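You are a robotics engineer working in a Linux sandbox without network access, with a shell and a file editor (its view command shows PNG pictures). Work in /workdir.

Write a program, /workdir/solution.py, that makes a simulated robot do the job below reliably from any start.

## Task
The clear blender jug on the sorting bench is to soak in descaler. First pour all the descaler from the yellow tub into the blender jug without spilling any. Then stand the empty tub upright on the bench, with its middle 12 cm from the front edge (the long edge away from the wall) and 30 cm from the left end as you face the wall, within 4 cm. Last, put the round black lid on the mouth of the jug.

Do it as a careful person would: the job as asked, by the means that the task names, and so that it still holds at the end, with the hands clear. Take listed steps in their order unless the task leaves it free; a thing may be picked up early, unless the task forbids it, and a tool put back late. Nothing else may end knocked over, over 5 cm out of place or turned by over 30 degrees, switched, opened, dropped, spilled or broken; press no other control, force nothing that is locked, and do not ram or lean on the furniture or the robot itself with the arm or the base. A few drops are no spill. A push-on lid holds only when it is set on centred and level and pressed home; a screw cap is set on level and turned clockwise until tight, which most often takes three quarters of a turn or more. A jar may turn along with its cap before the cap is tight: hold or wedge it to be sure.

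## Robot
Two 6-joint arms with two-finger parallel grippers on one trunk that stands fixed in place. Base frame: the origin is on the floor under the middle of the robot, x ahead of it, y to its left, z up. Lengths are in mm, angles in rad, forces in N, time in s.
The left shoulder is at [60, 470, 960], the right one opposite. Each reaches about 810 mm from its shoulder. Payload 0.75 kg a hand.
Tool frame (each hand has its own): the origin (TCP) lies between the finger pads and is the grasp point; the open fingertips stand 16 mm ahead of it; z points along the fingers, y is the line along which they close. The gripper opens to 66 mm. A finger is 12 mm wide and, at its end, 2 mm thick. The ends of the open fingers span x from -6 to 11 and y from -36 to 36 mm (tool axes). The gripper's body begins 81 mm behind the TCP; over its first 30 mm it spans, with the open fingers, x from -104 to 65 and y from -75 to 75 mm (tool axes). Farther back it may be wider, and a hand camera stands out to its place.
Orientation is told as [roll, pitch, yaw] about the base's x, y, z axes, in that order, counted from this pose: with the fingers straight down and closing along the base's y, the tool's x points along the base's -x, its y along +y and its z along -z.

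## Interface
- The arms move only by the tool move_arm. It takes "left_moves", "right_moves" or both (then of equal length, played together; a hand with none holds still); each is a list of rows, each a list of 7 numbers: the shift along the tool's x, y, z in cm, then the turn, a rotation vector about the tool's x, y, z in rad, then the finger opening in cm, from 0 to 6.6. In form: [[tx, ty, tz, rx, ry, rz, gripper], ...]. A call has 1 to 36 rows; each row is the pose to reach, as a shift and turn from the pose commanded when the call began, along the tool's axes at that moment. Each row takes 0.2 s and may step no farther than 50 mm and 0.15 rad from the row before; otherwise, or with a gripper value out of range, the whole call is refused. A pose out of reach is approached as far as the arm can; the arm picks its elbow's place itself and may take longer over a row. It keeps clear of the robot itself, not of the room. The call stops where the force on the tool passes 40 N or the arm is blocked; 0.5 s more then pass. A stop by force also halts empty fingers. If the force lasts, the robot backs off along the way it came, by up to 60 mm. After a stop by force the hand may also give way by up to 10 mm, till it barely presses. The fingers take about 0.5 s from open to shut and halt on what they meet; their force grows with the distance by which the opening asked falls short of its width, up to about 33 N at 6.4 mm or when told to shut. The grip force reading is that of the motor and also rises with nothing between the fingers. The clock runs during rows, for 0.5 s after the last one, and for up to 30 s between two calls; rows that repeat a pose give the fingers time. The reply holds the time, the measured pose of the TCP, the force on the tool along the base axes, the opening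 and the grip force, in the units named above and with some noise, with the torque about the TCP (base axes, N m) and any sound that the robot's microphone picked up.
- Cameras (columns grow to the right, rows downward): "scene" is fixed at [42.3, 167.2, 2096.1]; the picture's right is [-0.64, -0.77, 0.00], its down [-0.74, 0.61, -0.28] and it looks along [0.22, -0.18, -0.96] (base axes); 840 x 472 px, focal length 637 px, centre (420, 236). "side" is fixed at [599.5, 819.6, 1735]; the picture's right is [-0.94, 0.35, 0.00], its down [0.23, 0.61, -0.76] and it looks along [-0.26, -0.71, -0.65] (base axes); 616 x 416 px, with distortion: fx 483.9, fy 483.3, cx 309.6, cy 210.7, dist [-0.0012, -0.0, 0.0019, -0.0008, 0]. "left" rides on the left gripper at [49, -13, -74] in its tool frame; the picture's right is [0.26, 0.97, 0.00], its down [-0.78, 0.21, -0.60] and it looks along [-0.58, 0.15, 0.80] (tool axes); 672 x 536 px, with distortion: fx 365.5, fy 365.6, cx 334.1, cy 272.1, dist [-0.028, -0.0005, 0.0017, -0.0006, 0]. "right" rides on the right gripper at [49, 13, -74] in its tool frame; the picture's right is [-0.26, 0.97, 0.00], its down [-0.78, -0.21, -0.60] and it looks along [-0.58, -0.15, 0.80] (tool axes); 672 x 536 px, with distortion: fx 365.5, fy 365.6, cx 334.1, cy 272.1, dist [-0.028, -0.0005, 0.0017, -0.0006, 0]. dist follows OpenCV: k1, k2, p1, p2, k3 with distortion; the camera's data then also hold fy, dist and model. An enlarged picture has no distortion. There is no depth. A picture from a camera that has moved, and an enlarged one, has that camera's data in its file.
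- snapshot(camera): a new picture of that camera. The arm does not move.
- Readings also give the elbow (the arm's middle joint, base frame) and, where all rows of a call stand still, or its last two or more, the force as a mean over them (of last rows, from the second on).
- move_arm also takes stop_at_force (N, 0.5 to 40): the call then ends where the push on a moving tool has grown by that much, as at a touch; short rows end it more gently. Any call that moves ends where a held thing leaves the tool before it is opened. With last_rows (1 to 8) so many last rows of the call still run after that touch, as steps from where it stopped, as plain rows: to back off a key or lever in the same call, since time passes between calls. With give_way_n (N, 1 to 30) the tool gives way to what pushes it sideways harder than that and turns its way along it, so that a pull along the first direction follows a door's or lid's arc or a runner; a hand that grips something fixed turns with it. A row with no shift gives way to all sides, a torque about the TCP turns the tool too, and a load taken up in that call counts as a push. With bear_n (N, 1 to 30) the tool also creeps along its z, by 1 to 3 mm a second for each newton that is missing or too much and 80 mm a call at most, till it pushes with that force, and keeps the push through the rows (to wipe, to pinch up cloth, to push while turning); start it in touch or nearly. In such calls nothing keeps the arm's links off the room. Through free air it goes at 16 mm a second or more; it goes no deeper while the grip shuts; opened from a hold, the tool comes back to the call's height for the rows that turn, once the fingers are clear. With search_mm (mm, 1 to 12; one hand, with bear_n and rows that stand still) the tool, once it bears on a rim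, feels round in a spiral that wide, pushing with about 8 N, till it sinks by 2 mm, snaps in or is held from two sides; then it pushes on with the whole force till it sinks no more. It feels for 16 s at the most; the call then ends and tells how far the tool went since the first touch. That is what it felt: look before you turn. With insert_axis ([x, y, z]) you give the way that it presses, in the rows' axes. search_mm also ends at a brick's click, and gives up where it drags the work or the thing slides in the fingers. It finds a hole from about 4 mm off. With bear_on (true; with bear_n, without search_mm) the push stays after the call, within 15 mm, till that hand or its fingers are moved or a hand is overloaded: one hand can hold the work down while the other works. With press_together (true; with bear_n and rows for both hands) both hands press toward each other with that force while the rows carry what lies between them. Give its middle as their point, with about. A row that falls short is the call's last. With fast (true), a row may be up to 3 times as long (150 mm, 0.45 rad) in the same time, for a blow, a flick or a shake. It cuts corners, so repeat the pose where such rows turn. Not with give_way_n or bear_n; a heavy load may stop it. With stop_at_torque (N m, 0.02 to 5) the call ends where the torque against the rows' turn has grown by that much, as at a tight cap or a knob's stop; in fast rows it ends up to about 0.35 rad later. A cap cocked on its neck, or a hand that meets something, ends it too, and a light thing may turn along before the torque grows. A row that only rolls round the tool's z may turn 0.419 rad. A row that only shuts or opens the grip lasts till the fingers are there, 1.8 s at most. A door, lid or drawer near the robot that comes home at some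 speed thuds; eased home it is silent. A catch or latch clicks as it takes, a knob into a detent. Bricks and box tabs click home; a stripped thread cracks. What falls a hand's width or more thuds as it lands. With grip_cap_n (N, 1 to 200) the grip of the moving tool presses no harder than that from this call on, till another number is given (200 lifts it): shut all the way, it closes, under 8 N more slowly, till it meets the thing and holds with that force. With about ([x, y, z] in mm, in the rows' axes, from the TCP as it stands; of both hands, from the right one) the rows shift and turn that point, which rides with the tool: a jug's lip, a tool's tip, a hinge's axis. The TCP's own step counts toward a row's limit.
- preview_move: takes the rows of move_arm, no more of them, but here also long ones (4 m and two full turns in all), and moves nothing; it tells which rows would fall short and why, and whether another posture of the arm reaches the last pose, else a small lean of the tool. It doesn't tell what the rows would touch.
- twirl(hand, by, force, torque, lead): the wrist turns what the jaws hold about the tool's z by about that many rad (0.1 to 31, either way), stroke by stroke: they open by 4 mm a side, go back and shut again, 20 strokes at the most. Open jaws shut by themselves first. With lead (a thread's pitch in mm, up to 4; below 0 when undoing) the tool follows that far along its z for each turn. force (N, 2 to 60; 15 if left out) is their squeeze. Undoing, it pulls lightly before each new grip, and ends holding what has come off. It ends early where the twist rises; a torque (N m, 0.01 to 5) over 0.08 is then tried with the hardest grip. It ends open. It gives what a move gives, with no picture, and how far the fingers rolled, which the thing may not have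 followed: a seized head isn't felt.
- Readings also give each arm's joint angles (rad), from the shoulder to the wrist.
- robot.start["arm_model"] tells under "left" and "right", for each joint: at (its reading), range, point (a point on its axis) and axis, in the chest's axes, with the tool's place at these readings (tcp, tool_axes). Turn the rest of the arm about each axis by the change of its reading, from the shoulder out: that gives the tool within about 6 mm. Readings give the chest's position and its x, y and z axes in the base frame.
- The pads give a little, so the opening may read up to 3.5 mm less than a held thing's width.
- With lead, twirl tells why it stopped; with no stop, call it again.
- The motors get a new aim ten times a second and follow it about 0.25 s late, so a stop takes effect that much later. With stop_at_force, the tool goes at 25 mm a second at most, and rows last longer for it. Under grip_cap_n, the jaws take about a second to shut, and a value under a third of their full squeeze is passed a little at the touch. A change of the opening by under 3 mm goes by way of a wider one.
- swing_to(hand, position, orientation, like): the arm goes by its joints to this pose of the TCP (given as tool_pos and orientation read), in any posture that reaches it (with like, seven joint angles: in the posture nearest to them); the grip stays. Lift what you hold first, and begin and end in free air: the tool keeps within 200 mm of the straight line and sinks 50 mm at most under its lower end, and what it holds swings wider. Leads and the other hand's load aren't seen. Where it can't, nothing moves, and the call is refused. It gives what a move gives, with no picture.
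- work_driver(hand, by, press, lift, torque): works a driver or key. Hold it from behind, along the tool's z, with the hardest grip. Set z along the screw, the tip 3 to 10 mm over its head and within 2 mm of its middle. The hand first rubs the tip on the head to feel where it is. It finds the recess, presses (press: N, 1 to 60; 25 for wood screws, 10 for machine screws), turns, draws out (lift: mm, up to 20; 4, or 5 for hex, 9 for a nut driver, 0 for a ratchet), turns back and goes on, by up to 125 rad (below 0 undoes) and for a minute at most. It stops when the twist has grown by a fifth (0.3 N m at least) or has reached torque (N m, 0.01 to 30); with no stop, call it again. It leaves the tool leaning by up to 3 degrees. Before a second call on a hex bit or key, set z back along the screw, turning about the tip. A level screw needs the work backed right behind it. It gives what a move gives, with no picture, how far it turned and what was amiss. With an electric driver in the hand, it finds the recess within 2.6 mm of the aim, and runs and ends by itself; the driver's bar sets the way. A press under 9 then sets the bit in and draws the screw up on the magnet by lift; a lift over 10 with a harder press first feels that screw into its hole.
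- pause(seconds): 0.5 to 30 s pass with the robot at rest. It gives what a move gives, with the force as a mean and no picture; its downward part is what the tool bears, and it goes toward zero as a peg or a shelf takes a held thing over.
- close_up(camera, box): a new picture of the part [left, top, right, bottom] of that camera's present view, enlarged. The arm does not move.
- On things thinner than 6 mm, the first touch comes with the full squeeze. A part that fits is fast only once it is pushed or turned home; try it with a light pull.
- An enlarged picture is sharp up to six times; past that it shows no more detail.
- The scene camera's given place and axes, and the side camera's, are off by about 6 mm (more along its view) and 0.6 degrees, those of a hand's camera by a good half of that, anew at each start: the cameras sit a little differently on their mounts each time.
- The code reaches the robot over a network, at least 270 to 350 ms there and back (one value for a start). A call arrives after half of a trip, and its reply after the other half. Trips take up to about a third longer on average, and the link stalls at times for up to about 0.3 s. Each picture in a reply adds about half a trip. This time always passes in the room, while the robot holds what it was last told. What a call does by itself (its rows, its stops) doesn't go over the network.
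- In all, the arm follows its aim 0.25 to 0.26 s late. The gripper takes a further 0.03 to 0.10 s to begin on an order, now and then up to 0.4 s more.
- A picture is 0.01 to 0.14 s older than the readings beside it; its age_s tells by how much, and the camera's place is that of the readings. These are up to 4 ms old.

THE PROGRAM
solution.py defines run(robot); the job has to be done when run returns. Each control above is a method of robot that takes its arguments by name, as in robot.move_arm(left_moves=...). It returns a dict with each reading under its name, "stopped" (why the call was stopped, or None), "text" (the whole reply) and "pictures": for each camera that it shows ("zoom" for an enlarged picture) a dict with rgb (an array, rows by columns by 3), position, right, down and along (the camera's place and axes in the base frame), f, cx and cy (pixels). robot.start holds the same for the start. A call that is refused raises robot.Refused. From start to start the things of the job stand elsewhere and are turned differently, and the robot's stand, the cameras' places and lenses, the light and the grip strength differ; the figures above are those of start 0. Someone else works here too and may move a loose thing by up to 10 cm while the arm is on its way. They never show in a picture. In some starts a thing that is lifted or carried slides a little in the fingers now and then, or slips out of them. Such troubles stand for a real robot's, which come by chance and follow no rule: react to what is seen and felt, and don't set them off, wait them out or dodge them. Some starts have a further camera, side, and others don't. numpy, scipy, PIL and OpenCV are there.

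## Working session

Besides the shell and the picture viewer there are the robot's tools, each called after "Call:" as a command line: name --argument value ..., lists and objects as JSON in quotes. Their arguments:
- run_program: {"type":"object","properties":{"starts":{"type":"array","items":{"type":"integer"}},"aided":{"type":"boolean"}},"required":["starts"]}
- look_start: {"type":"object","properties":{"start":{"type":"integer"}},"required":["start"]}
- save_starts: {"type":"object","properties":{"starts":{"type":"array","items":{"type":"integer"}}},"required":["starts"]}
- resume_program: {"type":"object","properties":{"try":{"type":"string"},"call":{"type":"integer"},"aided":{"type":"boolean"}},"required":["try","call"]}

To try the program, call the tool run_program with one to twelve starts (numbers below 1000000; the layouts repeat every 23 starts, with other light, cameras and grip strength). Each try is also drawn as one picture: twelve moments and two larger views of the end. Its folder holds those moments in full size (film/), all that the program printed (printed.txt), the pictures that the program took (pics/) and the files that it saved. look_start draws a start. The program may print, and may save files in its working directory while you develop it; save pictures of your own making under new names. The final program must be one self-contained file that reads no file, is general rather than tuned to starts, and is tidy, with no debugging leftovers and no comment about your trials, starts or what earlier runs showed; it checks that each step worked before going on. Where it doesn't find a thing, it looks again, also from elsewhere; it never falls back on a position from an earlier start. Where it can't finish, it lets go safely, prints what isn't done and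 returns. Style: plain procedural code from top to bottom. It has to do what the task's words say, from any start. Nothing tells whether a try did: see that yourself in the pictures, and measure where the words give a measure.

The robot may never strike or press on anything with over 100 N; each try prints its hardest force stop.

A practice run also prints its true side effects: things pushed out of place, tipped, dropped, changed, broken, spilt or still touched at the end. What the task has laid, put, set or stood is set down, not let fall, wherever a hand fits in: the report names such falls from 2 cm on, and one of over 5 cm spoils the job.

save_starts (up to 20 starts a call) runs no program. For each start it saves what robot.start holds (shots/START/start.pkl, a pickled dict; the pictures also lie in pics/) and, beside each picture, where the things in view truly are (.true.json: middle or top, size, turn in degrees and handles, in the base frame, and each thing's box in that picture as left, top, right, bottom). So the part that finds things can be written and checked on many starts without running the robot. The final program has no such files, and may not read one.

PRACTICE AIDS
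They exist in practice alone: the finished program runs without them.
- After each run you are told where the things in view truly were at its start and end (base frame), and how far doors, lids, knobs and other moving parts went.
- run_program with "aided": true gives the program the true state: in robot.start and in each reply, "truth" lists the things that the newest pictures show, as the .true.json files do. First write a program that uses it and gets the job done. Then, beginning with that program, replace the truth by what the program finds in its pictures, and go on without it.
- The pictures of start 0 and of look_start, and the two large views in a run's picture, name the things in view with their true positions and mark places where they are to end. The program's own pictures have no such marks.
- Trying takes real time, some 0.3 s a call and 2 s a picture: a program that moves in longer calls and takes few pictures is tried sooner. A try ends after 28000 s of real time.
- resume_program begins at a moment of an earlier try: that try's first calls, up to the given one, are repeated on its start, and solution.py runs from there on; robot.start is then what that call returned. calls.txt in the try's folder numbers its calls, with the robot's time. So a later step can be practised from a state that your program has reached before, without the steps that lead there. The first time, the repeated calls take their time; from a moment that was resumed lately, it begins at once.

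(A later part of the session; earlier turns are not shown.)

```bash
cd /workdir; cp -r src src_v8; cp solution.py dev/solution_043.py; ls runs/043_start106; ls runs/043_start106/film runs/043_start106/pics; cat runs/043_start106/calls.txt | cut -c1-250; cat runs/043_start106/printed.txt
```

```text
calls.txt
film
film.png
pics
printed.txt
solution.py
runs/043_start106/film:
00_0s.png
01_40s.png
02_88s.png
03_111s.png
04_190s.png
05_227s.png
06_245s.png
07_263s.png
08_281s.png
09_299s.png
10_317s.png
11_335s.png

runs/043_start106/pics:
000_left.json
000_left.png
000_right.json
000_right.png
000_scene.json
000_scene.png
000_side.json
000_side.png
001_scene.json
001_scene.png
002_zoom.json
002_zoom.png
003_zoom.json
003_zoom.png
005_zoom.json
005_zoom.png
012_scene.json
012_scene.png
013_zoom.json
013_zoom.png
014_zoom.json
014_zoom.png
015_zoom.json
015_zoom.png
021_zoom.json
021_zoom.png
022_left.json
022_left.png
027_left.json
027_left.png
031_left.json
031_left.png
033_left.json
033_left.png
038_left.json
038_left.png
040_left.json
040_left.png
041_zoom.json
041_zoom.png
057_scene.json
057_scene.png
058_scene.json
058_scene.png
060_left.json
060_left.png
064_right.json
064_right.png
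066_scene.json
066_scene.png
067_scene.json
067_scene.png
069_left.json
069_left.png
072_right.json
072_right.png
075_scene.json
075_scene.png
076_scene.json
076_scene.png
078_left.json
078_left.png
081_right.json
081_right.png
084_scene.json
084_scene.png
085_scene.json
085_scene.png
087_left.json
087_left.png
090_right.json
090_right.png
093_scene.json
093_scene.png
094_scene.json
094_scene.png
096_left.json
096_left.png
099_right.json
099_right.png
102_scene.json
102_scene.png
103_scene.json
103_scene.png
105_left.json
105_left.png
108_right.json
108_right.png
1 1.3 s snapshot
2 1.9 s close_up
3 8.4 s close_up
4 9.6 s close_up
5 40.4 s move_arm
6 42.2 s move_arm
7 52.1 s move_arm
8 53.5 s move_arm
9 53.9 s snapshot
10 54.4 s close_up
11 55.4 s close_up
12 56.9 s close_up
13 88.2 s move_arm
14 94.8 s move_arm
15 96.3 s move_arm
16 96.5 s close_up
17 97.3 s snapshot
18 105.3 s move_arm
19 106.7 s move_arm
20 108.3 s move_arm
21 108.6 s snapshot
22 110.9 s move_arm
23 112.3 s move_arm
24 112.7 s snapshot
25 114.4 s move_arm
26 114.7 s snapshot
27 116.4 s move_arm
28 118.0 s move_arm
29 119.8 s move_arm
30 120.1 s snapshot
31 122.5 s move_arm
32 122.8 s snapshot
33 124.0 s close_up
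34 152.6 s move_arm
35 190.0 s move_arm
36 197.5 s move_arm
37 204.9 s move_arm
38 209.9 s move_arm
39 211.7 s move_arm
40 213.1 s move_arm
41 214.6 s move_arm
42 217.6 s move_arm
43 225.1 s move_arm
44 226.5 s move_arm
45 226.9 s snapshot
46 227.5 s snapshot
47 231.7 s move_arm
48 232.0 s snapshot
49 236.2 s move_arm
50 240.2 s move_arm
51 240.5 s snapshot
52 244.6 s move_arm
53 245.0 s snapshot
54 245.5 s snapshot
55 249.8 s move_arm
56 250.1 s snapshot
57 254.2 s move_arm
58 258.4 s move_arm
59 258.7 s snapshot
60 262.9 s move_arm
61 263.2 s snapshot
62 263.7 s snapshot
63 267.9 s move_arm
64 268.2 s snapshot
65 272.4 s move_arm
66 276.4 s move_arm
67 276.8 s snapshot
68 280.9 s move_arm
69 281.3 s snapshot
70 281.8 s snapshot
71 286.0 s move_arm
72 286.3 s snapshot
73 290.4 s move_arm
74 294.5 s move_arm
75 294.8 s snapshot
76 299.0 s move_arm
77 299.4 s snapshot
78 299.8 s snapshot
79 304.0 s move_arm
80 304.3 s snapshot
81 308.5 s move_arm
82 312.6 s move_arm
83 312.9 s snapshot
84 317.1 s move_arm
85 317.4 s snapshot
86 317.9 s snapshot
87 322.1 s move_arm
88 322.4 s snapshot
89 326.6 s move_arm
90 330.7 s move_arm
91 331.0 s snapshot
92 335.1 s move_arm
Trouble: the left arm stopped: stopped in row 3 (left hand): the force on the tool passed its limit at 40 N (the readings are from after the stop); the commanded pose is now the measured one.
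Trouble: the left arm stopped: stopped in row 21 (left hand): the held thing left the tool; the commanded pose is now the measured one.
Trouble: the cameras do not show the tub.
Trouble: the cameras do not show the tub.
Trouble: the cameras do not show the tub.
Trouble: the cameras do not show the tub.
Trouble: the cameras do not show the tub.
Trouble: the cameras do not show the tub.
Not done: pour the descaler into the jug.
Not done: stand the tub on its spot.
Not done: put the lid on the jug.
Not done: leave the tub on its spot.
```

```bash
cd /workdir; wc -l src/*; cat src/a_geom.py src/c_plan.py
```

```text
  201 src/a_geom.py
  409 src/b_see.py
  398 src/c_plan.py
  126 src/d_move.py
  122 src/e_look.py
  377 src/f_job.py
 1633 total
"""Pour the descaler from the yellow tub into the blender jug, stand the tub on its spot, put the lid on the jug.

Lengths are in mm and angles in rad. A pose is a pair (position, rotation matrix); a thing's own frame has its
origin in the middle of its underside. The bench's frame has x toward the wall and y to the left.
"""
from functools import cache
from itertools import product

import cv2
import numpy as np
from scipy import ndimage
from scipy.spatial.transform import Rotation, Slerp

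UP = np.array([0., 0., 1.])
HANDS = ('left', 'right')
THINGS, LOOSE = ('tub', 'bench', 'jug', 'lid', 'scale'), ('tub', 'jug', 'lid')
ORIGIN = np.zeros(3), np.eye(3)
EXACT = 1e-3
YAWS = np.radians(np.arange(0, 360, 10))

BENCH_Z = 860.
BENCH_HALF = np.array([250., 370.])
TUB_SPOT = np.array([-BENCH_HALF[0] + 120, BENCH_HALF[1] - 300, 0.])
BOARD_BOX = ((155, -195, 280), (260, 175, 530))
SCALE_BOXES = (((-140, -120, 12), (115, 120, 65)), ((-62, -128, 65), (100, 128, 105)),
               ((100, -20, 65), (135, 20, 165)), ((100, -92, 165), (140, 92, 260)))
TUB_HALF, TUB_HEIGHT, TUB_CORNER, TUB_WALL = np.array([65., 50.]), 80., 9., 2.7
TUB_BOX = np.r_[-TUB_HALF, 0], np.r_[TUB_HALF, TUB_HEIGHT]
JUG_RADIUS, JUG_HEIGHT, JUG_CONE = 70., 205., (28.5, 32.)
JUG_HANDLE = np.array([[80, 0, 182], [95, 0, 180], [107, 0, 165], [106, 0, 135], [104, 0, 105], [90, 0, 87],
                       [75, 0, 80.]])
LID_RADIUS, LID_HEIGHT, LID_SKIRT, LID_FLANGE, KNOB_RADIUS = 74., 39., 12., 27., 25.
BOXES = [('robot', (-300, -610, 700), (180, 610, 833)), ('robot', (-300, -220, 833), (0, 220, 1700)),
         ('bench', np.r_[-BENCH_HALF, -800], np.r_[BENCH_HALF, 0]), ('wall', (250, -600, -800), (450, 600, 2000)),
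         ('wall', *BOARD_BOX), ('jug', (55, -10, 70), (120, 10, 192)), ('tub', *TUB_BOX),
         *[('scale', *box) for box in SCALE_BOXES]]
CYLINDERS = [('jug', JUG_RADIUS, JUG_HEIGHT), ('lid', LID_RADIUS, LID_FLANGE), ('lid', KNOB_RADIUS, LID_HEIGHT)]

SHOULDER = {'left': np.array([60., 470., 960.]), 'right': np.array([60., -470., 960.])}
JOINT_LOW = np.array([-2.96, -1.81, 0.035, -2.96, 0.1, -2.96])
JOINT_HIGH = np.array([2.96, 1.22, 2.5, 2.96, 2.19, 2.96])
JOINT_LAG = np.array([0, .006, .0075, .004, .005, 0])
SHOULDER_LAG, SHOULDER_DROOP = np.outer([2.2e-5, 6e-5], [0, 1, 0, 0, 0, 0])
UPPER_ARM, FOREARM, HAND_LENGTH = np.array([60., 0., 300.]), 300., 200.
HOME = np.array([0, -.337, 1.585, 0, 1.901, 0])
# The slack left as the wrist gets farther from the shoulder: a stretched arm reads its friction as a large force.
REACH, REACH_SLACK = (500, 545, 575, 600, 700), (.75, .3, .11, 0, -1)
FINGER_BALLS = np.array([[4.5, 1.5, 11, 5.5], [0, 4, 0, 6], [7, 4, 0, 6], [-3, 7, -14, 8], [8, 7, -14, 8],
                         [-7, 11, -32, 11], [9, 11, -32, 11], [-15, 11, -54, 13], [16, 11, -50, 13], [0, 11, -70, 20]])
FINGER_EDGES = np.array([[[16.5, 17.6, -21.7], [9, 2.8, 14.3]], [[9, -.9, 14.3], [-.1, -.9, 14.3]],
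                         [[-.1, -.9, 14.3], [-13.1, 2.7, -21.7]]])
CAMERA, OVER_FINGERS = np.array([49., 0., -74.]), np.array([-.29, 0., .957])
WIDTH = {'tub': TUB_WALL, 'lid': 2 * KNOB_RADIUS}
OPEN = {'tub': 40., 'lid': 66.}
SLIDE = {'tub': 13., 'lid': 4.}
MIDDLE = {'tub': TUB_HEIGHT / 2, 'lid': LID_HEIGHT / 2}
APPROACH, LIFT = 80., 30.


class Trouble(Exception):
    """A step did not work out."""


# ---------------------------------------------------------------- geometry

def turn(axis, angle):
    """Rotation matrices about the x (0), y (1) or z (2) axis."""
    angle = np.asarray(angle, float)
    i, j = (axis + 1) % 3, (axis + 2) % 3
    R = np.zeros(angle.shape + (3, 3))
    R[..., axis, axis] = 1
    R[..., i, i] = R[..., j, j] = np.cos(angle)
    R[..., j, i] = np.sin(angle)
    R[..., i, j] = -np.sin(angle)
    return R


def rotation(vectors):
    vectors = np.asarray(vectors, float)
    return Rotation.from_rotvec(vectors.reshape(-1, 3)).as_matrix().reshape(vectors.shape + (3,))


def unit(v):
    return v / (np.linalg.norm(v, axis=-1, keepdims=True) + 1e-12)


def compose(a, b):
    """The pose b, given in the frame of pose a, in the frame that a is given in."""
    return a[0] + np.einsum('...ij,...j->...i', a[1], b[0]), a[1] @ b[1]


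def inverse(pose):
    R = np.swapaxes(pose[1], -1, -2)
    return -np.einsum('...ij,...j->...i', R, pose[0]), R


def place(pose, points):
    """Points of a pose's frame in the outer frame."""
    return pose[0][..., None, :] + points @ np.swapaxes(pose[1], -1, -2)


def shifted(pose, by):
    return pose[0] + by, pose[1]


def turned(pose, R):
    """The pose turned about its own axes."""
    return pose[0], pose[1] @ R


def middle_of(name, pose):
    return pose[0] + MIDDLE[name] * pose[1][:, 2]


def on_bench(xy, yaw=0.):
    return np.array([xy[0], xy[1], BENCH_Z]), turn(2, yaw)


def tilt_of(R):
    return np.arccos(np.clip(R[..., 2, 2], -1, 1))


def levelling(R, keep=0.):
    """The rotation that brings the z axis of R back to within the angle keep of upright."""
    return rotation(unit(np.cross(R[..., 2], UP)) * np.maximum(tilt_of(R) - keep, 0)[..., None])


def box_corners(low, high):
    return np.array([[x, y, z] for x in (low[0], high[0]) for y in (low[1], high[1]) for z in (low[2], high[2])], float)


def ring(half_x, half_y, corner, step=.8):
    """Points along a level rectangle with rounded corners, and their outward normals."""
    a = np.linspace(0, np.pi / 2, 25)
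    arcs = [np.c_[sx * (half_x - corner) + corner * np.cos(a + k * np.pi / 2),
                  sy * (half_y - corner) + corner * np.sin(a + k * np.pi / 2)]
            for k, (sx, sy) in enumerate(((1, 1), (-1, 1), (-1, -1), (1, -1)))]
    line = np.concatenate(arcs + [arcs[0][:1]])
    length = np.r_[0, np.cumsum(np.linalg.norm(np.diff(line, axis=0), axis=1))]
    s = np.linspace(0, length[-1], int(length[-1] / step), endpoint=False)
    points = np.c_[np.interp(s, length, line[:, 0]), np.interp(s, length, line[:, 1]), 0 * s]
    return points, np.cross(unit(np.roll(points, -1, 0) - np.roll(points, 1, 0)), UP)


# ---------------------------------------------------------------- the arms' kinematics and shape

def forward(hand, q):
    """The tool's pose, the elbow and the wrist at the joint angles q."""
    waist = turn(2, q[..., 0])
    fore = waist @ turn(1, q[..., 1] + q[..., 2])
    elbow = SHOULDER[hand] + waist @ turn(1, q[..., 1]) @ UPPER_ARM
    wrist = elbow + FOREARM * fore[..., 2]
    R = fore @ turn(2, q[..., 3]) @ turn(1, q[..., 4]) @ turn(2, q[..., 5])
    return (wrist + HAND_LENGTH * R[..., 2], R), elbow, wrist


def solve(hand, pose):
    """Joint angles for a tool pose, and the slack: the way left to a joint's limit or the end of the reach."""
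    w = pose[0] - HAND_LENGTH * pose[1][..., 2] - SHOULDER[hand]
    out, reach = np.hypot(w[..., 0], w[..., 1]), np.linalg.norm(w, axis=-1)
    upper, crank = np.linalg.norm(UPPER_ARM), np.arctan2(UPPER_ARM[0], UPPER_ARM[2])
    bend = np.arccos(np.clip((reach ** 2 - upper ** 2 - FOREARM ** 2) / (2 * upper * FOREARM), -1, 1))
    q0 = np.arctan2(w[..., 1], w[..., 0])
    q1 = np.arctan2(out, w[..., 2]) - np.arctan2(FOREARM * np.sin(bend), upper + FOREARM * np.cos(bend)) - crank
    M = np.swapaxes(turn(2, q0) @ turn(1, q1 + bend + crank), -1, -2) @ pose[1]
    q = np.stack([q0, q1, bend + crank, np.arctan2(M[..., 1, 2], M[..., 0, 2]), tilt_of(M),
                  np.arctan2(M[..., 2, 1], -M[..., 2, 0])], -1)
    return q, np.minimum(np.minimum(q - JOINT_LOW, JOINT_HIGH - q).min(-1), np.interp(reach, REACH, REACH_SLACK))


def trailing(hand, q, sides):
    """How far the joints trail their command: friction holds each back from the side it moves to; the arm droops."""
    out = np.linalg.norm((forward(hand, q)[2] - SHOULDER[hand])[..., :2], axis=-1)[..., None]
    return sides * (JOINT_LAG + out * SHOULDER_LAG) - (out - 160) * SHOULDER_DROOP


def finger_balls(opening):
    """Balls (x, y, z, radius) round the fingers, in the tool's frame."""
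    finger = FINGER_BALLS + [0, opening / 2, 0, 0]
    return np.r_[finger, finger * [1, -1, 1, 1]]


def palm_balls(hand):
    rail = [[x, y, -88, 18] for x in (-14, 10) for y in (-60, -30, 0, 30, 60)]
    body = [[-88, 0, -105, 32], [-48, 0, -112, 22], [0, 0, -120, 34], [0, 0, -160, 34], [0, 0, -200, 34]]
    camera = [[53, 14 if hand == 'right' else -14, -80, 16]]
    return np.array(rail + body + camera, float)


def hand_balls(hand, opening):
    return np.r_[palm_balls(hand), finger_balls(opening)]


def arm_balls(hand, q, tool_balls):
    """Centres and radii of balls round the arm and round the given balls of the tool's frame."""
    tool, elbow, wrist = forward(hand, q)
    fore = wrist[..., None, :] + np.linspace(.125, 1, 8)[:, None] * (elbow - wrist)[..., None, :]
    upper = SHOULDER[hand] + np.linspace(.2, .8, 4)[:, None] * (elbow - SHOULDER[hand])[..., None, :]
    radii = np.r_[tool_balls[:, 3], 42, 50, [30] * 5, 45, [38] * 4]
    return np.concatenate([place(tool, tool_balls[:, :3]), fore, upper], -2), radii



# ---------------------------------------------------------------- keeping clear of things

def box_gap(points, pose, low, high):
    """How far the points are outside a box that is given in a pose's frame."""
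    beyond = np.abs((points - pose[0]) @ pose[1] - np.add(low, high) / 2) - np.subtract(high, low) / 2
    return np.linalg.norm(np.maximum(beyond, 0), axis=-1) + np.minimum(beyond.max(-1), 0)


def cylinder_gap(points, pose, radius, height):
    d = points - pose[0]
    out, over = np.hypot(d[..., 0], d[..., 1]) - radius, d[..., 2] - height
    return np.hypot(np.maximum(out, 0), np.maximum(over, 0)) + np.minimum(np.maximum(out, over), 0)


def room_gap(points, world, ignore=()):
    """How far the points are from the nearest known thing in the room."""
    frames = dict(world, robot=ORIGIN, wall=world.get('bench'))
    return np.min([gap(points, frames[name], *size) for gap, shapes in ((box_gap, BOXES), (cylinder_gap, CYLINDERS))
                   for name, *size in shapes if frames.get(name) and name not in ignore], 0)


def clearance(hand, q, tool_balls, world, ignore=()):
    """The least gap between an arm at the joint angles q and the room or the other arm."""
    centres, radii = arm_balls(hand, q, tool_balls)
    other, other_radii = world[HANDS[hand == 'left']]
    square = (centres ** 2).sum(-1)[..., None] - 2 * centres @ other.T + (other ** 2).sum(-1)
    to_other = (np.sqrt(np.maximum(square, 0)) - other_radii - 25).min(-1)
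    return (np.minimum(room_gap(centres, world, ignore), to_other) - radii).min(-1)


def with_arms_home(world):
    return dict(world, **{hand: arm_balls(hand, HOME, hand_balls(hand, OPEN['lid'])) for hand in HANDS})


def load_balls(name, hold):
    """Balls that make up the tub or the lid, in the frame of the tool that holds it in the pose hold."""
    if name == 'tub':
        radius = 12
        edge = ring(*(TUB_HALF - 10), 0, 22)[0]
        centres = np.concatenate([edge + z * UP for z in (10, 40, 70)])
    else:
        radius = 13
        centres = ring(*[LID_RADIUS - 12] * 3, 20)[0] + 13 * UP
    return np.c_[place(hold, centres), np.full(len(centres), radius)]


def with_load(balls, name, pose):
    """The balls, and more that cover the tub or the lid in a pose."""
    load = load_balls(name, pose)
    return np.r_[balls[0], load[:, :3], [middle_of(name, pose)]], np.r_[balls[1], load[:, 3] + 10, 50]


def jug_share(world, balls):
    """How much of the jug's cone or rim the scene camera sees past the balls."""
    return max(share_in_view(world['eye'], part, world['jug'], balls) for part in ('cone', 'rim'))


def jug_share_past(hand, name, grip, pose, world):
    """The same past an arm that holds the tub or the lid in a pose."""
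    centres, radii = arm_balls(hand, solve(hand, compose(pose, grip))[0], hand_balls(hand, WIDTH[name]))
    return jug_share(world, with_load((centres, radii + 15), name, pose))


def ease(hand, poses, tool_balls, world, ignore=()):
    """Joint angles for tool poses, and how comfortable each is: 1 is roomy, under 0 cannot be done."""
    q, slack = solve(hand, poses)
    rating = np.minimum(slack / .3, 1)
    able = rating > 0
    if able.any():
        rating[able] = np.minimum(rating[able], clearance(hand, q[able], tool_balls, world, ignore) / 40)
    return q, rating


def laden_balls(hand, name, grip):
    return np.r_[hand_balls(hand, WIDTH[name]), load_balls(name, inverse(grip))]


def bent_paths(hand, start, goal, bends, hold):
    """Tool poses along the line between two sets of joint angles, bent by a shift and a yaw at three points."""
    t = np.linspace(0, 1, 41)[:, None]
    p, R = forward(hand, start + t * (goal - start))[0]
    if hold is not None:
        tilts = tilt_of(R @ hold[1])
        R = levelling(R @ hold[1], np.maximum(tilts[0] * (1 - 2 * t[:, 0]), tilts[-1] * (2 * t[:, 0] - 1))) @ R
    bend = np.c_[7 * t * (1 - t) ** 5, 16 * t ** 2 * (1 - t) ** 2, 7 * t ** 5 * (1 - t)] * [2, 1, 2] @ bends
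    return p + bend[..., :3], turn(2, bend[..., 3] / 300) @ R


def route(hand, start, goal, tool_balls, world, ignore=(), hold=None):
    """Tool poses from the joint angles start to goal, clear of the room, or None. A held thing is kept level."""
    ends = np.array([start, goal])
    end_gap, end_slack = clearance(hand, ends, tool_balls, world, ignore), solve(hand, forward(hand, ends)[0])[1]
    rng, mean, spread = np.random.default_rng(0), np.zeros((3, 4)), np.full((3, 4), 60.)
    best = np.inf, np.zeros((3, 4)), None
    for batch in range(14):
        bends = np.r_[[best[1]], rng.normal(mean, spread, (59, 3, 4))]
        p, R = bent_paths(hand, start, goal, bends, hold)
        q, slack = solve(hand, (p, R))
        jumps = np.abs(np.diff(q, axis=1)).max(-1)
        gone = np.c_[np.zeros(len(p)), np.cumsum(np.linalg.norm(np.diff(p, axis=1), axis=-1) + 100 * jumps, 1)]
        wanted = np.minimum(45, np.minimum(end_gap[0] + .1 * gone, end_gap[1] + .1 * (gone[:, -1:] - gone)))
        short = np.maximum(wanted - clearance(hand, q, tool_balls, world, ignore), 0) / (np.maximum(wanted, 0) / 3 + 3)
        strain = np.maximum(min(.12, end_slack.min()) - slack, 0) / .06
        worst = np.maximum(np.maximum(short, strain).max(1), jumps.max(1) / .35 * (jumps.max(1) > .35))
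        cost = gone[:, -1] + 400 * worst + 800 * (short + strain).mean(1)
        order = cost.argsort()
        best = worst[order[0]], bends[order[0]], (p[order[0]], R[order[0]])
        if best[0] < .3 and (batch > 2 or order[0] == batch == 0):
            break
        mean, spread = bends[order[:6]].mean(0), .5 * spread + .5 * bends[order[:6]].std(0) + 2
    return best[2] if best[0] < 1 else None


def laden_route(hand, name, grip, start, goal, world):
    """Tool poses that take a held thing from one pose to another, or None."""
    (first, _), (last, slack) = (solve(hand, compose(pose, grip)) for pose in (start, goal))
    return route(hand, first, last, laden_balls(hand, name, grip), world, (name,), inverse(grip)) if slack > 0 else None


# ---------------------------------------------------------------- choosing grips

def leaning_tool(heading, lean, side):
    """A tool that leans from straight down toward a heading; its fingers close across that heading."""
    return turn(2, heading) @ turn(1, np.pi - lean) @ turn(2, np.pi * side)


def backed_off(tool, by):
    """The tool's pose on its way in to a grip, this far short of it."""
    return shifted(tool, by * unit(.25 * UP - tool[1][..., 2]))


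def clears_tub(frame, grip, half, out):
    """Whether the hand stays off the tub on its way in to a grip on the wall at x = out of a frame in the tub."""
    way_in = compose(inverse(frame), backed_off(grip, np.arange(0, 41, 5.)[:, None]))
    walls = [((-out, y, 0), (out, y + TUB_WALL, TUB_HEIGHT)) for y in (-half, half - TUB_WALL)]
    return all((box_gap(place(way_in, balls[:, :3] * [1, 0, 1]), ORIGIN, *wall) - balls[:, 3]).min() > least
               for balls, least in ((palm_balls('left'), 6), (FINGER_BALLS, 4)) for wall in walls)


@cache
def tub_grips():
    """Tool poses in the tub's frame that pinch one wall, as near its middle as the hand's shape allows."""
    grips = []
    for wall in (0, 1):
        frame, (out, half) = (np.zeros(3), turn(2, wall * np.pi / 2)), np.roll(TUB_HALF, wall)
        for lean in np.radians([0, 15, 25, 35, 42, 49, 55]):
            for way, side in ((1, 0), (1, 1), (-1, 0), (-1, 1))[:4 if lean else 2]:
                tries = [compose(frame, (np.array([out - TUB_WALL / 2, way * ahead, TUB_HEIGHT - 12]),
                                         leaning_tool(way * np.pi / 2, lean, side))) for ahead in range(0, 21, 2)]
                grips += [grip for grip in tries if clears_tub(frame, grip, half, out)][:1]
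    return grips


def lid_grips():
    """Tool poses in the lid's frame that pinch the knob with the fingertips just over the flange."""
    grips = []
    for lean, side in product(np.radians(np.arange(15, 66, 5)), (0, 1)):
        R = leaning_tool(0., lean, side)
        pad = R @ [4.5, 0, 10]
        lowest = (R @ [[0, 9], [0, 0], [16, 16]])[2].min()
        grips.append((np.array([-pad[0], -pad[1], LID_FLANGE + 3 - lowest]), R))
    return grips


def hands_and_grips(name):
    return [(hand, grip) for hand in HANDS for grip in (tub_grips() if name == 'tub' else lid_grips())]


def turned_about(spots, yaws):
    """Level poses on each of the spots with each of the yaws."""
    return np.repeat(spots, len(yaws), 0), np.tile(turn(2, yaws), (len(spots), 1, 1))


def one_of(poses, index):
    return poses[0][index], poses[1][index]


def grip_ease(hand, name, poses, grip, world):
    """How comfortable it is to come in to a grip, to lift, and to leave, for each of a thing's poses."""
    tool = compose(poses, grip)
    places = [backed_off(tool, by)[0] for by in (0, APPROACH / 2, APPROACH)] + [tool[0] + LIFT * UP]
    q, slack = solve(hand, (np.array(places), tool[1]))
    rating = np.where(np.abs(q - q[0]).max((0, 2)) < 1, np.minimum(slack.min(0) / .3, 1), -1)
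    able = rating > .1
    if able.any():
        balls, support = hand_balls(hand, OPEN[name]), 'jug' if poses[0][0, 2] > BENCH_Z + 100 else 'bench'
        rating[able] = np.min([rating[able], clearance(hand, q[:, able], balls, world, (name, support)).min(0) / 40,
                               clearance(hand, q[0, able], palm_balls(hand), world, (name,)) / 25], 0)
    return rating


def best_way_round(hand, name, grip, world):
    """Of the poses in which a thing looks the same, the one that suits a grip best, as (ease, pose)."""
    spot, R = world[name]
    poses = turned_about([spot], np.arctan2(R[1, 0], R[0, 0]) + (YAWS[::len(YAWS) // 2] if name == 'tub' else YAWS))
    rating = grip_ease(hand, name, poses, grip, world)
    return rating.max(), one_of(poses, rating.argmax())


def look_pose(hand, name, pose, grip, world):
    """A tool pose near the way in to a grip from which the hand's camera sees all of a thing, clear of the fingers."""
    pitch, away = (grid.ravel() for grid in np.meshgrid(np.radians([0, -15, 15, -30, 30]), [285, 245, 205]))
    R, way_in = pose[1] @ grip[1] @ turn(1, pitch), backed_off(compose(pose, grip), APPROACH)
    ray = R @ OVER_FINGERS
    poses = middle_of(name, pose) - away[:, None] * ray - R @ CAMERA, R
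    q, rating = ease(hand, poses, hand_balls(hand, OPEN[name]), world)
    way = np.abs(q - solve(hand, way_in)[0]).max(1)
    merit = np.minimum(rating, .6) + np.interp(-ray[:, 2], (0, .7, .9, 1), (0, .7, .7, .5)) + away / 1000 - .3 * way
    return one_of(poses, np.where(rating > .2, merit, -np.inf).argmax()) if rating.max() > .2 else way_in


def standing_room(name, poses, world):
    """How much room a thing has round it in each of the poses: 1 is enough."""
    body = load_balls(name, ORIGIN)
    return np.minimum((room_gap(place(poses, body[:, :3]), world, (name, 'bench')) - body[:, 3]).min(-1) / 20, 1)


def best_rest(hand, name, grip, spots, costs, world):
    """The best pose in which to set a held thing down on one of the spots, as (ease less the spot's cost, pose)."""
    poses = turned_about(spots, YAWS)
    rating = standing_room(name, poses, world)
    able = rating > .1
    if able.any():
        rating[able] = np.minimum(rating[able], grip_ease(hand, name, one_of(poses, able), grip, world))
    rating = np.where(rating > .1, rating * (1 - np.repeat(costs, len(YAWS))), -1)
    return rating.max(), one_of(poses, rating.argmax())


def rest_on_spot(hand, grip, world):
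    """The best pose for the held tub on its spot or a little off it, as (ease, pose)."""
    best = -1, None
    for off in (0, 11, 22):
        spots = place(world['bench'], TUB_SPOT + off * turn(2, np.arange(8 if off else 1) * np.pi / 4)[:, :, 0])
        if best[0] < 1 - off / 32:
            rest = best_rest(hand, 'tub', grip, spots, [off / 32] * len(spots), world)
            best = rest if rest[0] > best[0] else best
    return best


def bench_spots(world):
    return place(world['bench'], np.array([[x, y, 0.] for x in range(-160, 161, 40) for y in range(-260, 221, 40)]))


def seat_of(jug):
    return jug[0] + (JUG_HEIGHT - LID_SKIRT) * UP


def rest_on_jug(hand, grip, world):
    """The best pose for the held lid on the jug, as (ease, pose); the scene camera should see its edge."""
    poses = turned_about([seat_of(world['jug'])], YAWS)
    rating = grip_ease(hand, 'lid', poses, grip, world)
    edge = ring(*[LID_RADIUS] * 3, 15)[0] + poses[0][0] + 18 * UP
    for k in np.nonzero(rating > .1)[0]:
        balls = arm_balls(hand, solve(hand, compose(one_of(poses, k), grip))[0], hand_balls(hand, WIDTH['lid']))
        rating[k] *= np.interp(hidden(world['eye'], edge, (balls[0], balls[1] + 8)).mean(), [.3, .6, .8], [1, .8, .3])
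    return rating.max(), one_of(poses, rating.argmax())


POUR_TILTS, DRAINED = np.radians([15, 30, 45, 60, 75, 90, 104]), np.radians(98)
DRY_STAGES, WET_STAGES = np.radians([33, 43]), np.radians([55, 66, 82, 104, 104])


def tipped(foot, aside, spout, heading, tilt):
    """The tub tilted toward its direction spout, which faces heading, with that corner edge over a jug's foot.

    The first of the liquid also runs down the outside, so at that time the edge's lower end is over the mouth as well.
    """
    degrees = np.degrees(tilt)
    lip = np.r_[np.sign([np.cos(spout), np.sin(spout)]) * (TUB_HALF - 3), TUB_HEIGHT]
    ahead = np.interp(degrees, [0, 30, 45, 60, 75, 90, 105], [-20, 5, 17, 18, -2, -6, -6])
    over = np.interp(degrees, [0, 30, 45, 60, 75, 90, 105], [130, 112, 92, 72, 55, 39, 35])
    R = turn(2, heading) @ turn(1, tilt) @ turn(2, -spout)
    offset = np.stack(np.broadcast_arrays(ahead, aside, JUG_HEIGHT + over), -1)
    return compose((foot, turn(2, heading)), (offset, np.eye(3)))[0] - R @ lip, R


def pour_pose(world, way, tilt):
    """The tub's pose at a tilt. A way to pour is (how far aside of the jug's middle, spout, heading by tilt)."""
    aside, spout, headings = way
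    return tipped(world['jug'][0], aside, spout, np.interp(tilt, POUR_TILTS, headings), tilt)


def best_headings(q, rating):
    """From tables of joint angles and ease by tilt and heading, the easiest smooth run, as (ease, headings)."""
    best, came_from = rating[0], []
    for k in range(1, len(POUR_TILTS)):
        options = np.array([np.where(np.abs(np.roll(q[k - 1], by, 0) - q[k]).max(1) < .7,
                                     np.minimum(np.roll(best, by), rating[k]) - .02 * abs(by), -1)
                            for by in (-1, 0, 1)])
        best = options.max(0)
        came_from.append(options.argmax(0) - 1)
    path = [best.argmax()]
    for step in came_from[::-1]:
        path.insert(0, path[0] - step[path[0] % len(YAWS)])
    return best.max(), YAWS[1] * np.array(path)


def best_pour(hand, grip, world, start=None):
    """The best way to pour with a grip, over a corner away from the fingers and with the jug in sight: (ease, way).

    If the tub's present pose is given as start, there is also a clear route from there.
    """
    held_wall = np.sign(grip[1][:2, 1] @ grip[0][:2]) * grip[1][:2, 1]
    corners = [corner for corner in ((1, 1), (-1, 1), (-1, -1), (1, -1)) if np.dot(corner, held_wall) < 0]
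    best = -1, None
    for aside, angle, corner in product((0, -22, 22), np.radians([45, 22, 68]), corners):
        worth = (.7 if aside else 1) * (1 if abs(angle - np.pi / 4) < .1 else .95)
        spout = np.arctan2(corner[1] * np.sin(angle), corner[0] * np.cos(angle))
        poses = compose(tipped(world['jug'][0], aside, spout, YAWS, POUR_TILTS[:, None]), grip)
        if worth * min(solve(hand, poses)[1].max(1).min() / .3, 1) <= max(best[0], .05):
            continue
        rating, headings = best_headings(*ease(hand, poses, hand_balls(hand, WIDTH['tub']), world, ('tub',)))
        way = aside, spout, headings
        share = jug_share_past(hand, 'tub', grip, pour_pose(world, way, DRY_STAGES[0]), world)
        worth *= np.interp(share, (.25, .5), (.75, 1))
        first = pour_pose(world, way, POUR_TILTS[0])
        if rating * worth > best[0] and (start is None or laden_route(hand, 'tub', grip, start, first, world)):
            best = rating * worth, way
    return best


# A use is (ease, hand, grip, the pose that the thing is first carried to).

def pouring_uses(world):
    uses = []
    for hand, grip in hands_and_grips('tub'):
        rating, way = best_pour(hand, grip, world)
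        if rating > .15:
            rating = min(rating, .45 + .55 * max(rest_on_spot(hand, grip, world)[0], 0))
            uses.append((rating, hand, grip, pour_pose(world, way, POUR_TILTS[0])))
    return uses


def resting_uses(grips, rest):
    """The uses of (hand, grip) pairs that end in the pose which rest(hand, grip) gives."""
    rests = [(*rest(hand, grip), hand, grip) for hand, grip in grips]
    return [(rating, hand, grip, shifted(pose, LIFT * UP)) for rating, pose, hand, grip in rests if rating > .15]


def standing_uses(world):
    return resting_uses(hands_and_grips('tub'), lambda hand, grip: rest_on_spot(hand, grip, world))


def covering_uses(world):
    return resting_uses(hands_and_grips('lid'), lambda hand, grip: rest_on_jug(hand, grip, world))


def regrip_places(name, uses, world):
    """Poses on the bench in which a thing can be gripped anew for one of the uses, and how well."""
    spots = bench_spots(world)
    poses = turned_about(spots, YAWS)
    room, later = standing_room(name, poses, world), np.zeros(len(poses[0]))
    for rating, hand, grip, _ in sorted(uses, key=lambda use: -use[0])[:10]:
        able = (room > .5) & (later < rating)
        if able.any():
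            later[able] = np.clip(grip_ease(hand, name, one_of(poses, able), grip, world), later[able], rating)
    later = later.reshape(len(spots), 2 if name == 'tub' else len(YAWS), -1)
    later = np.minimum(np.broadcast_to(later.max(1, keepdims=True), later.shape).ravel(), room)
    later -= np.linalg.norm(poses[0] - world[name][0], axis=1) / 2000
    return one_of(poses, later > .2), later[later > .2]


def rest_for_regrip(hand, name, grip, places, world):
    """The best of the places for a new grip to set a held thing down on, as (ease, pose)."""
    poses, later = places
    if not len(later):
        return -1, None
    rating = np.minimum(grip_ease(hand, name, poses, grip, world), later)
    return rating.max(), one_of(poses, rating.argmax())


def detour_uses(name, uses, world):
    """The uses that take a thing to a place on the bench where it can be gripped anew for one of the given uses."""
    places = regrip_places(name, uses, world)
    firsts = sorted(hands_and_grips(name), key=lambda first: -best_way_round(first[0], name, first[1], world)[0])
    return resting_uses(firsts[:8], lambda hand, grip: rest_for_regrip(hand, name, grip, places, world))


def choose(name, uses, world, failed):
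    """The use that is best all the way from where the thing is, as (ease, hand, grip, its pose now, its next pose).

    A grip counts for less if it is like one of the failed ones, which are given as (thing, hand, tool's axes).
    """
    plans = []
    for rating, hand, grip, goal in uses:
        first, pose = best_way_round(hand, name, grip, world)
        alike = sum(np.sum(axes * (pose[1] @ grip[1])) > 2.8 for *what, axes in failed if what == [name, hand])
        if min(first, rating) > .15:
            overall = .7 * min(first, rating) + .15 * (first + rating)
            plans.append((overall * .8 ** alike ** 2, hand, grip, pose, goal))
    for plan in sorted(plans, key=lambda plan: -plan[0])[:12]:
        _, hand, grip, pose, goal = plan
        if laden_route(hand, name, grip, shifted(pose, LIFT * UP), goal, world):
            return plan
    return None
```

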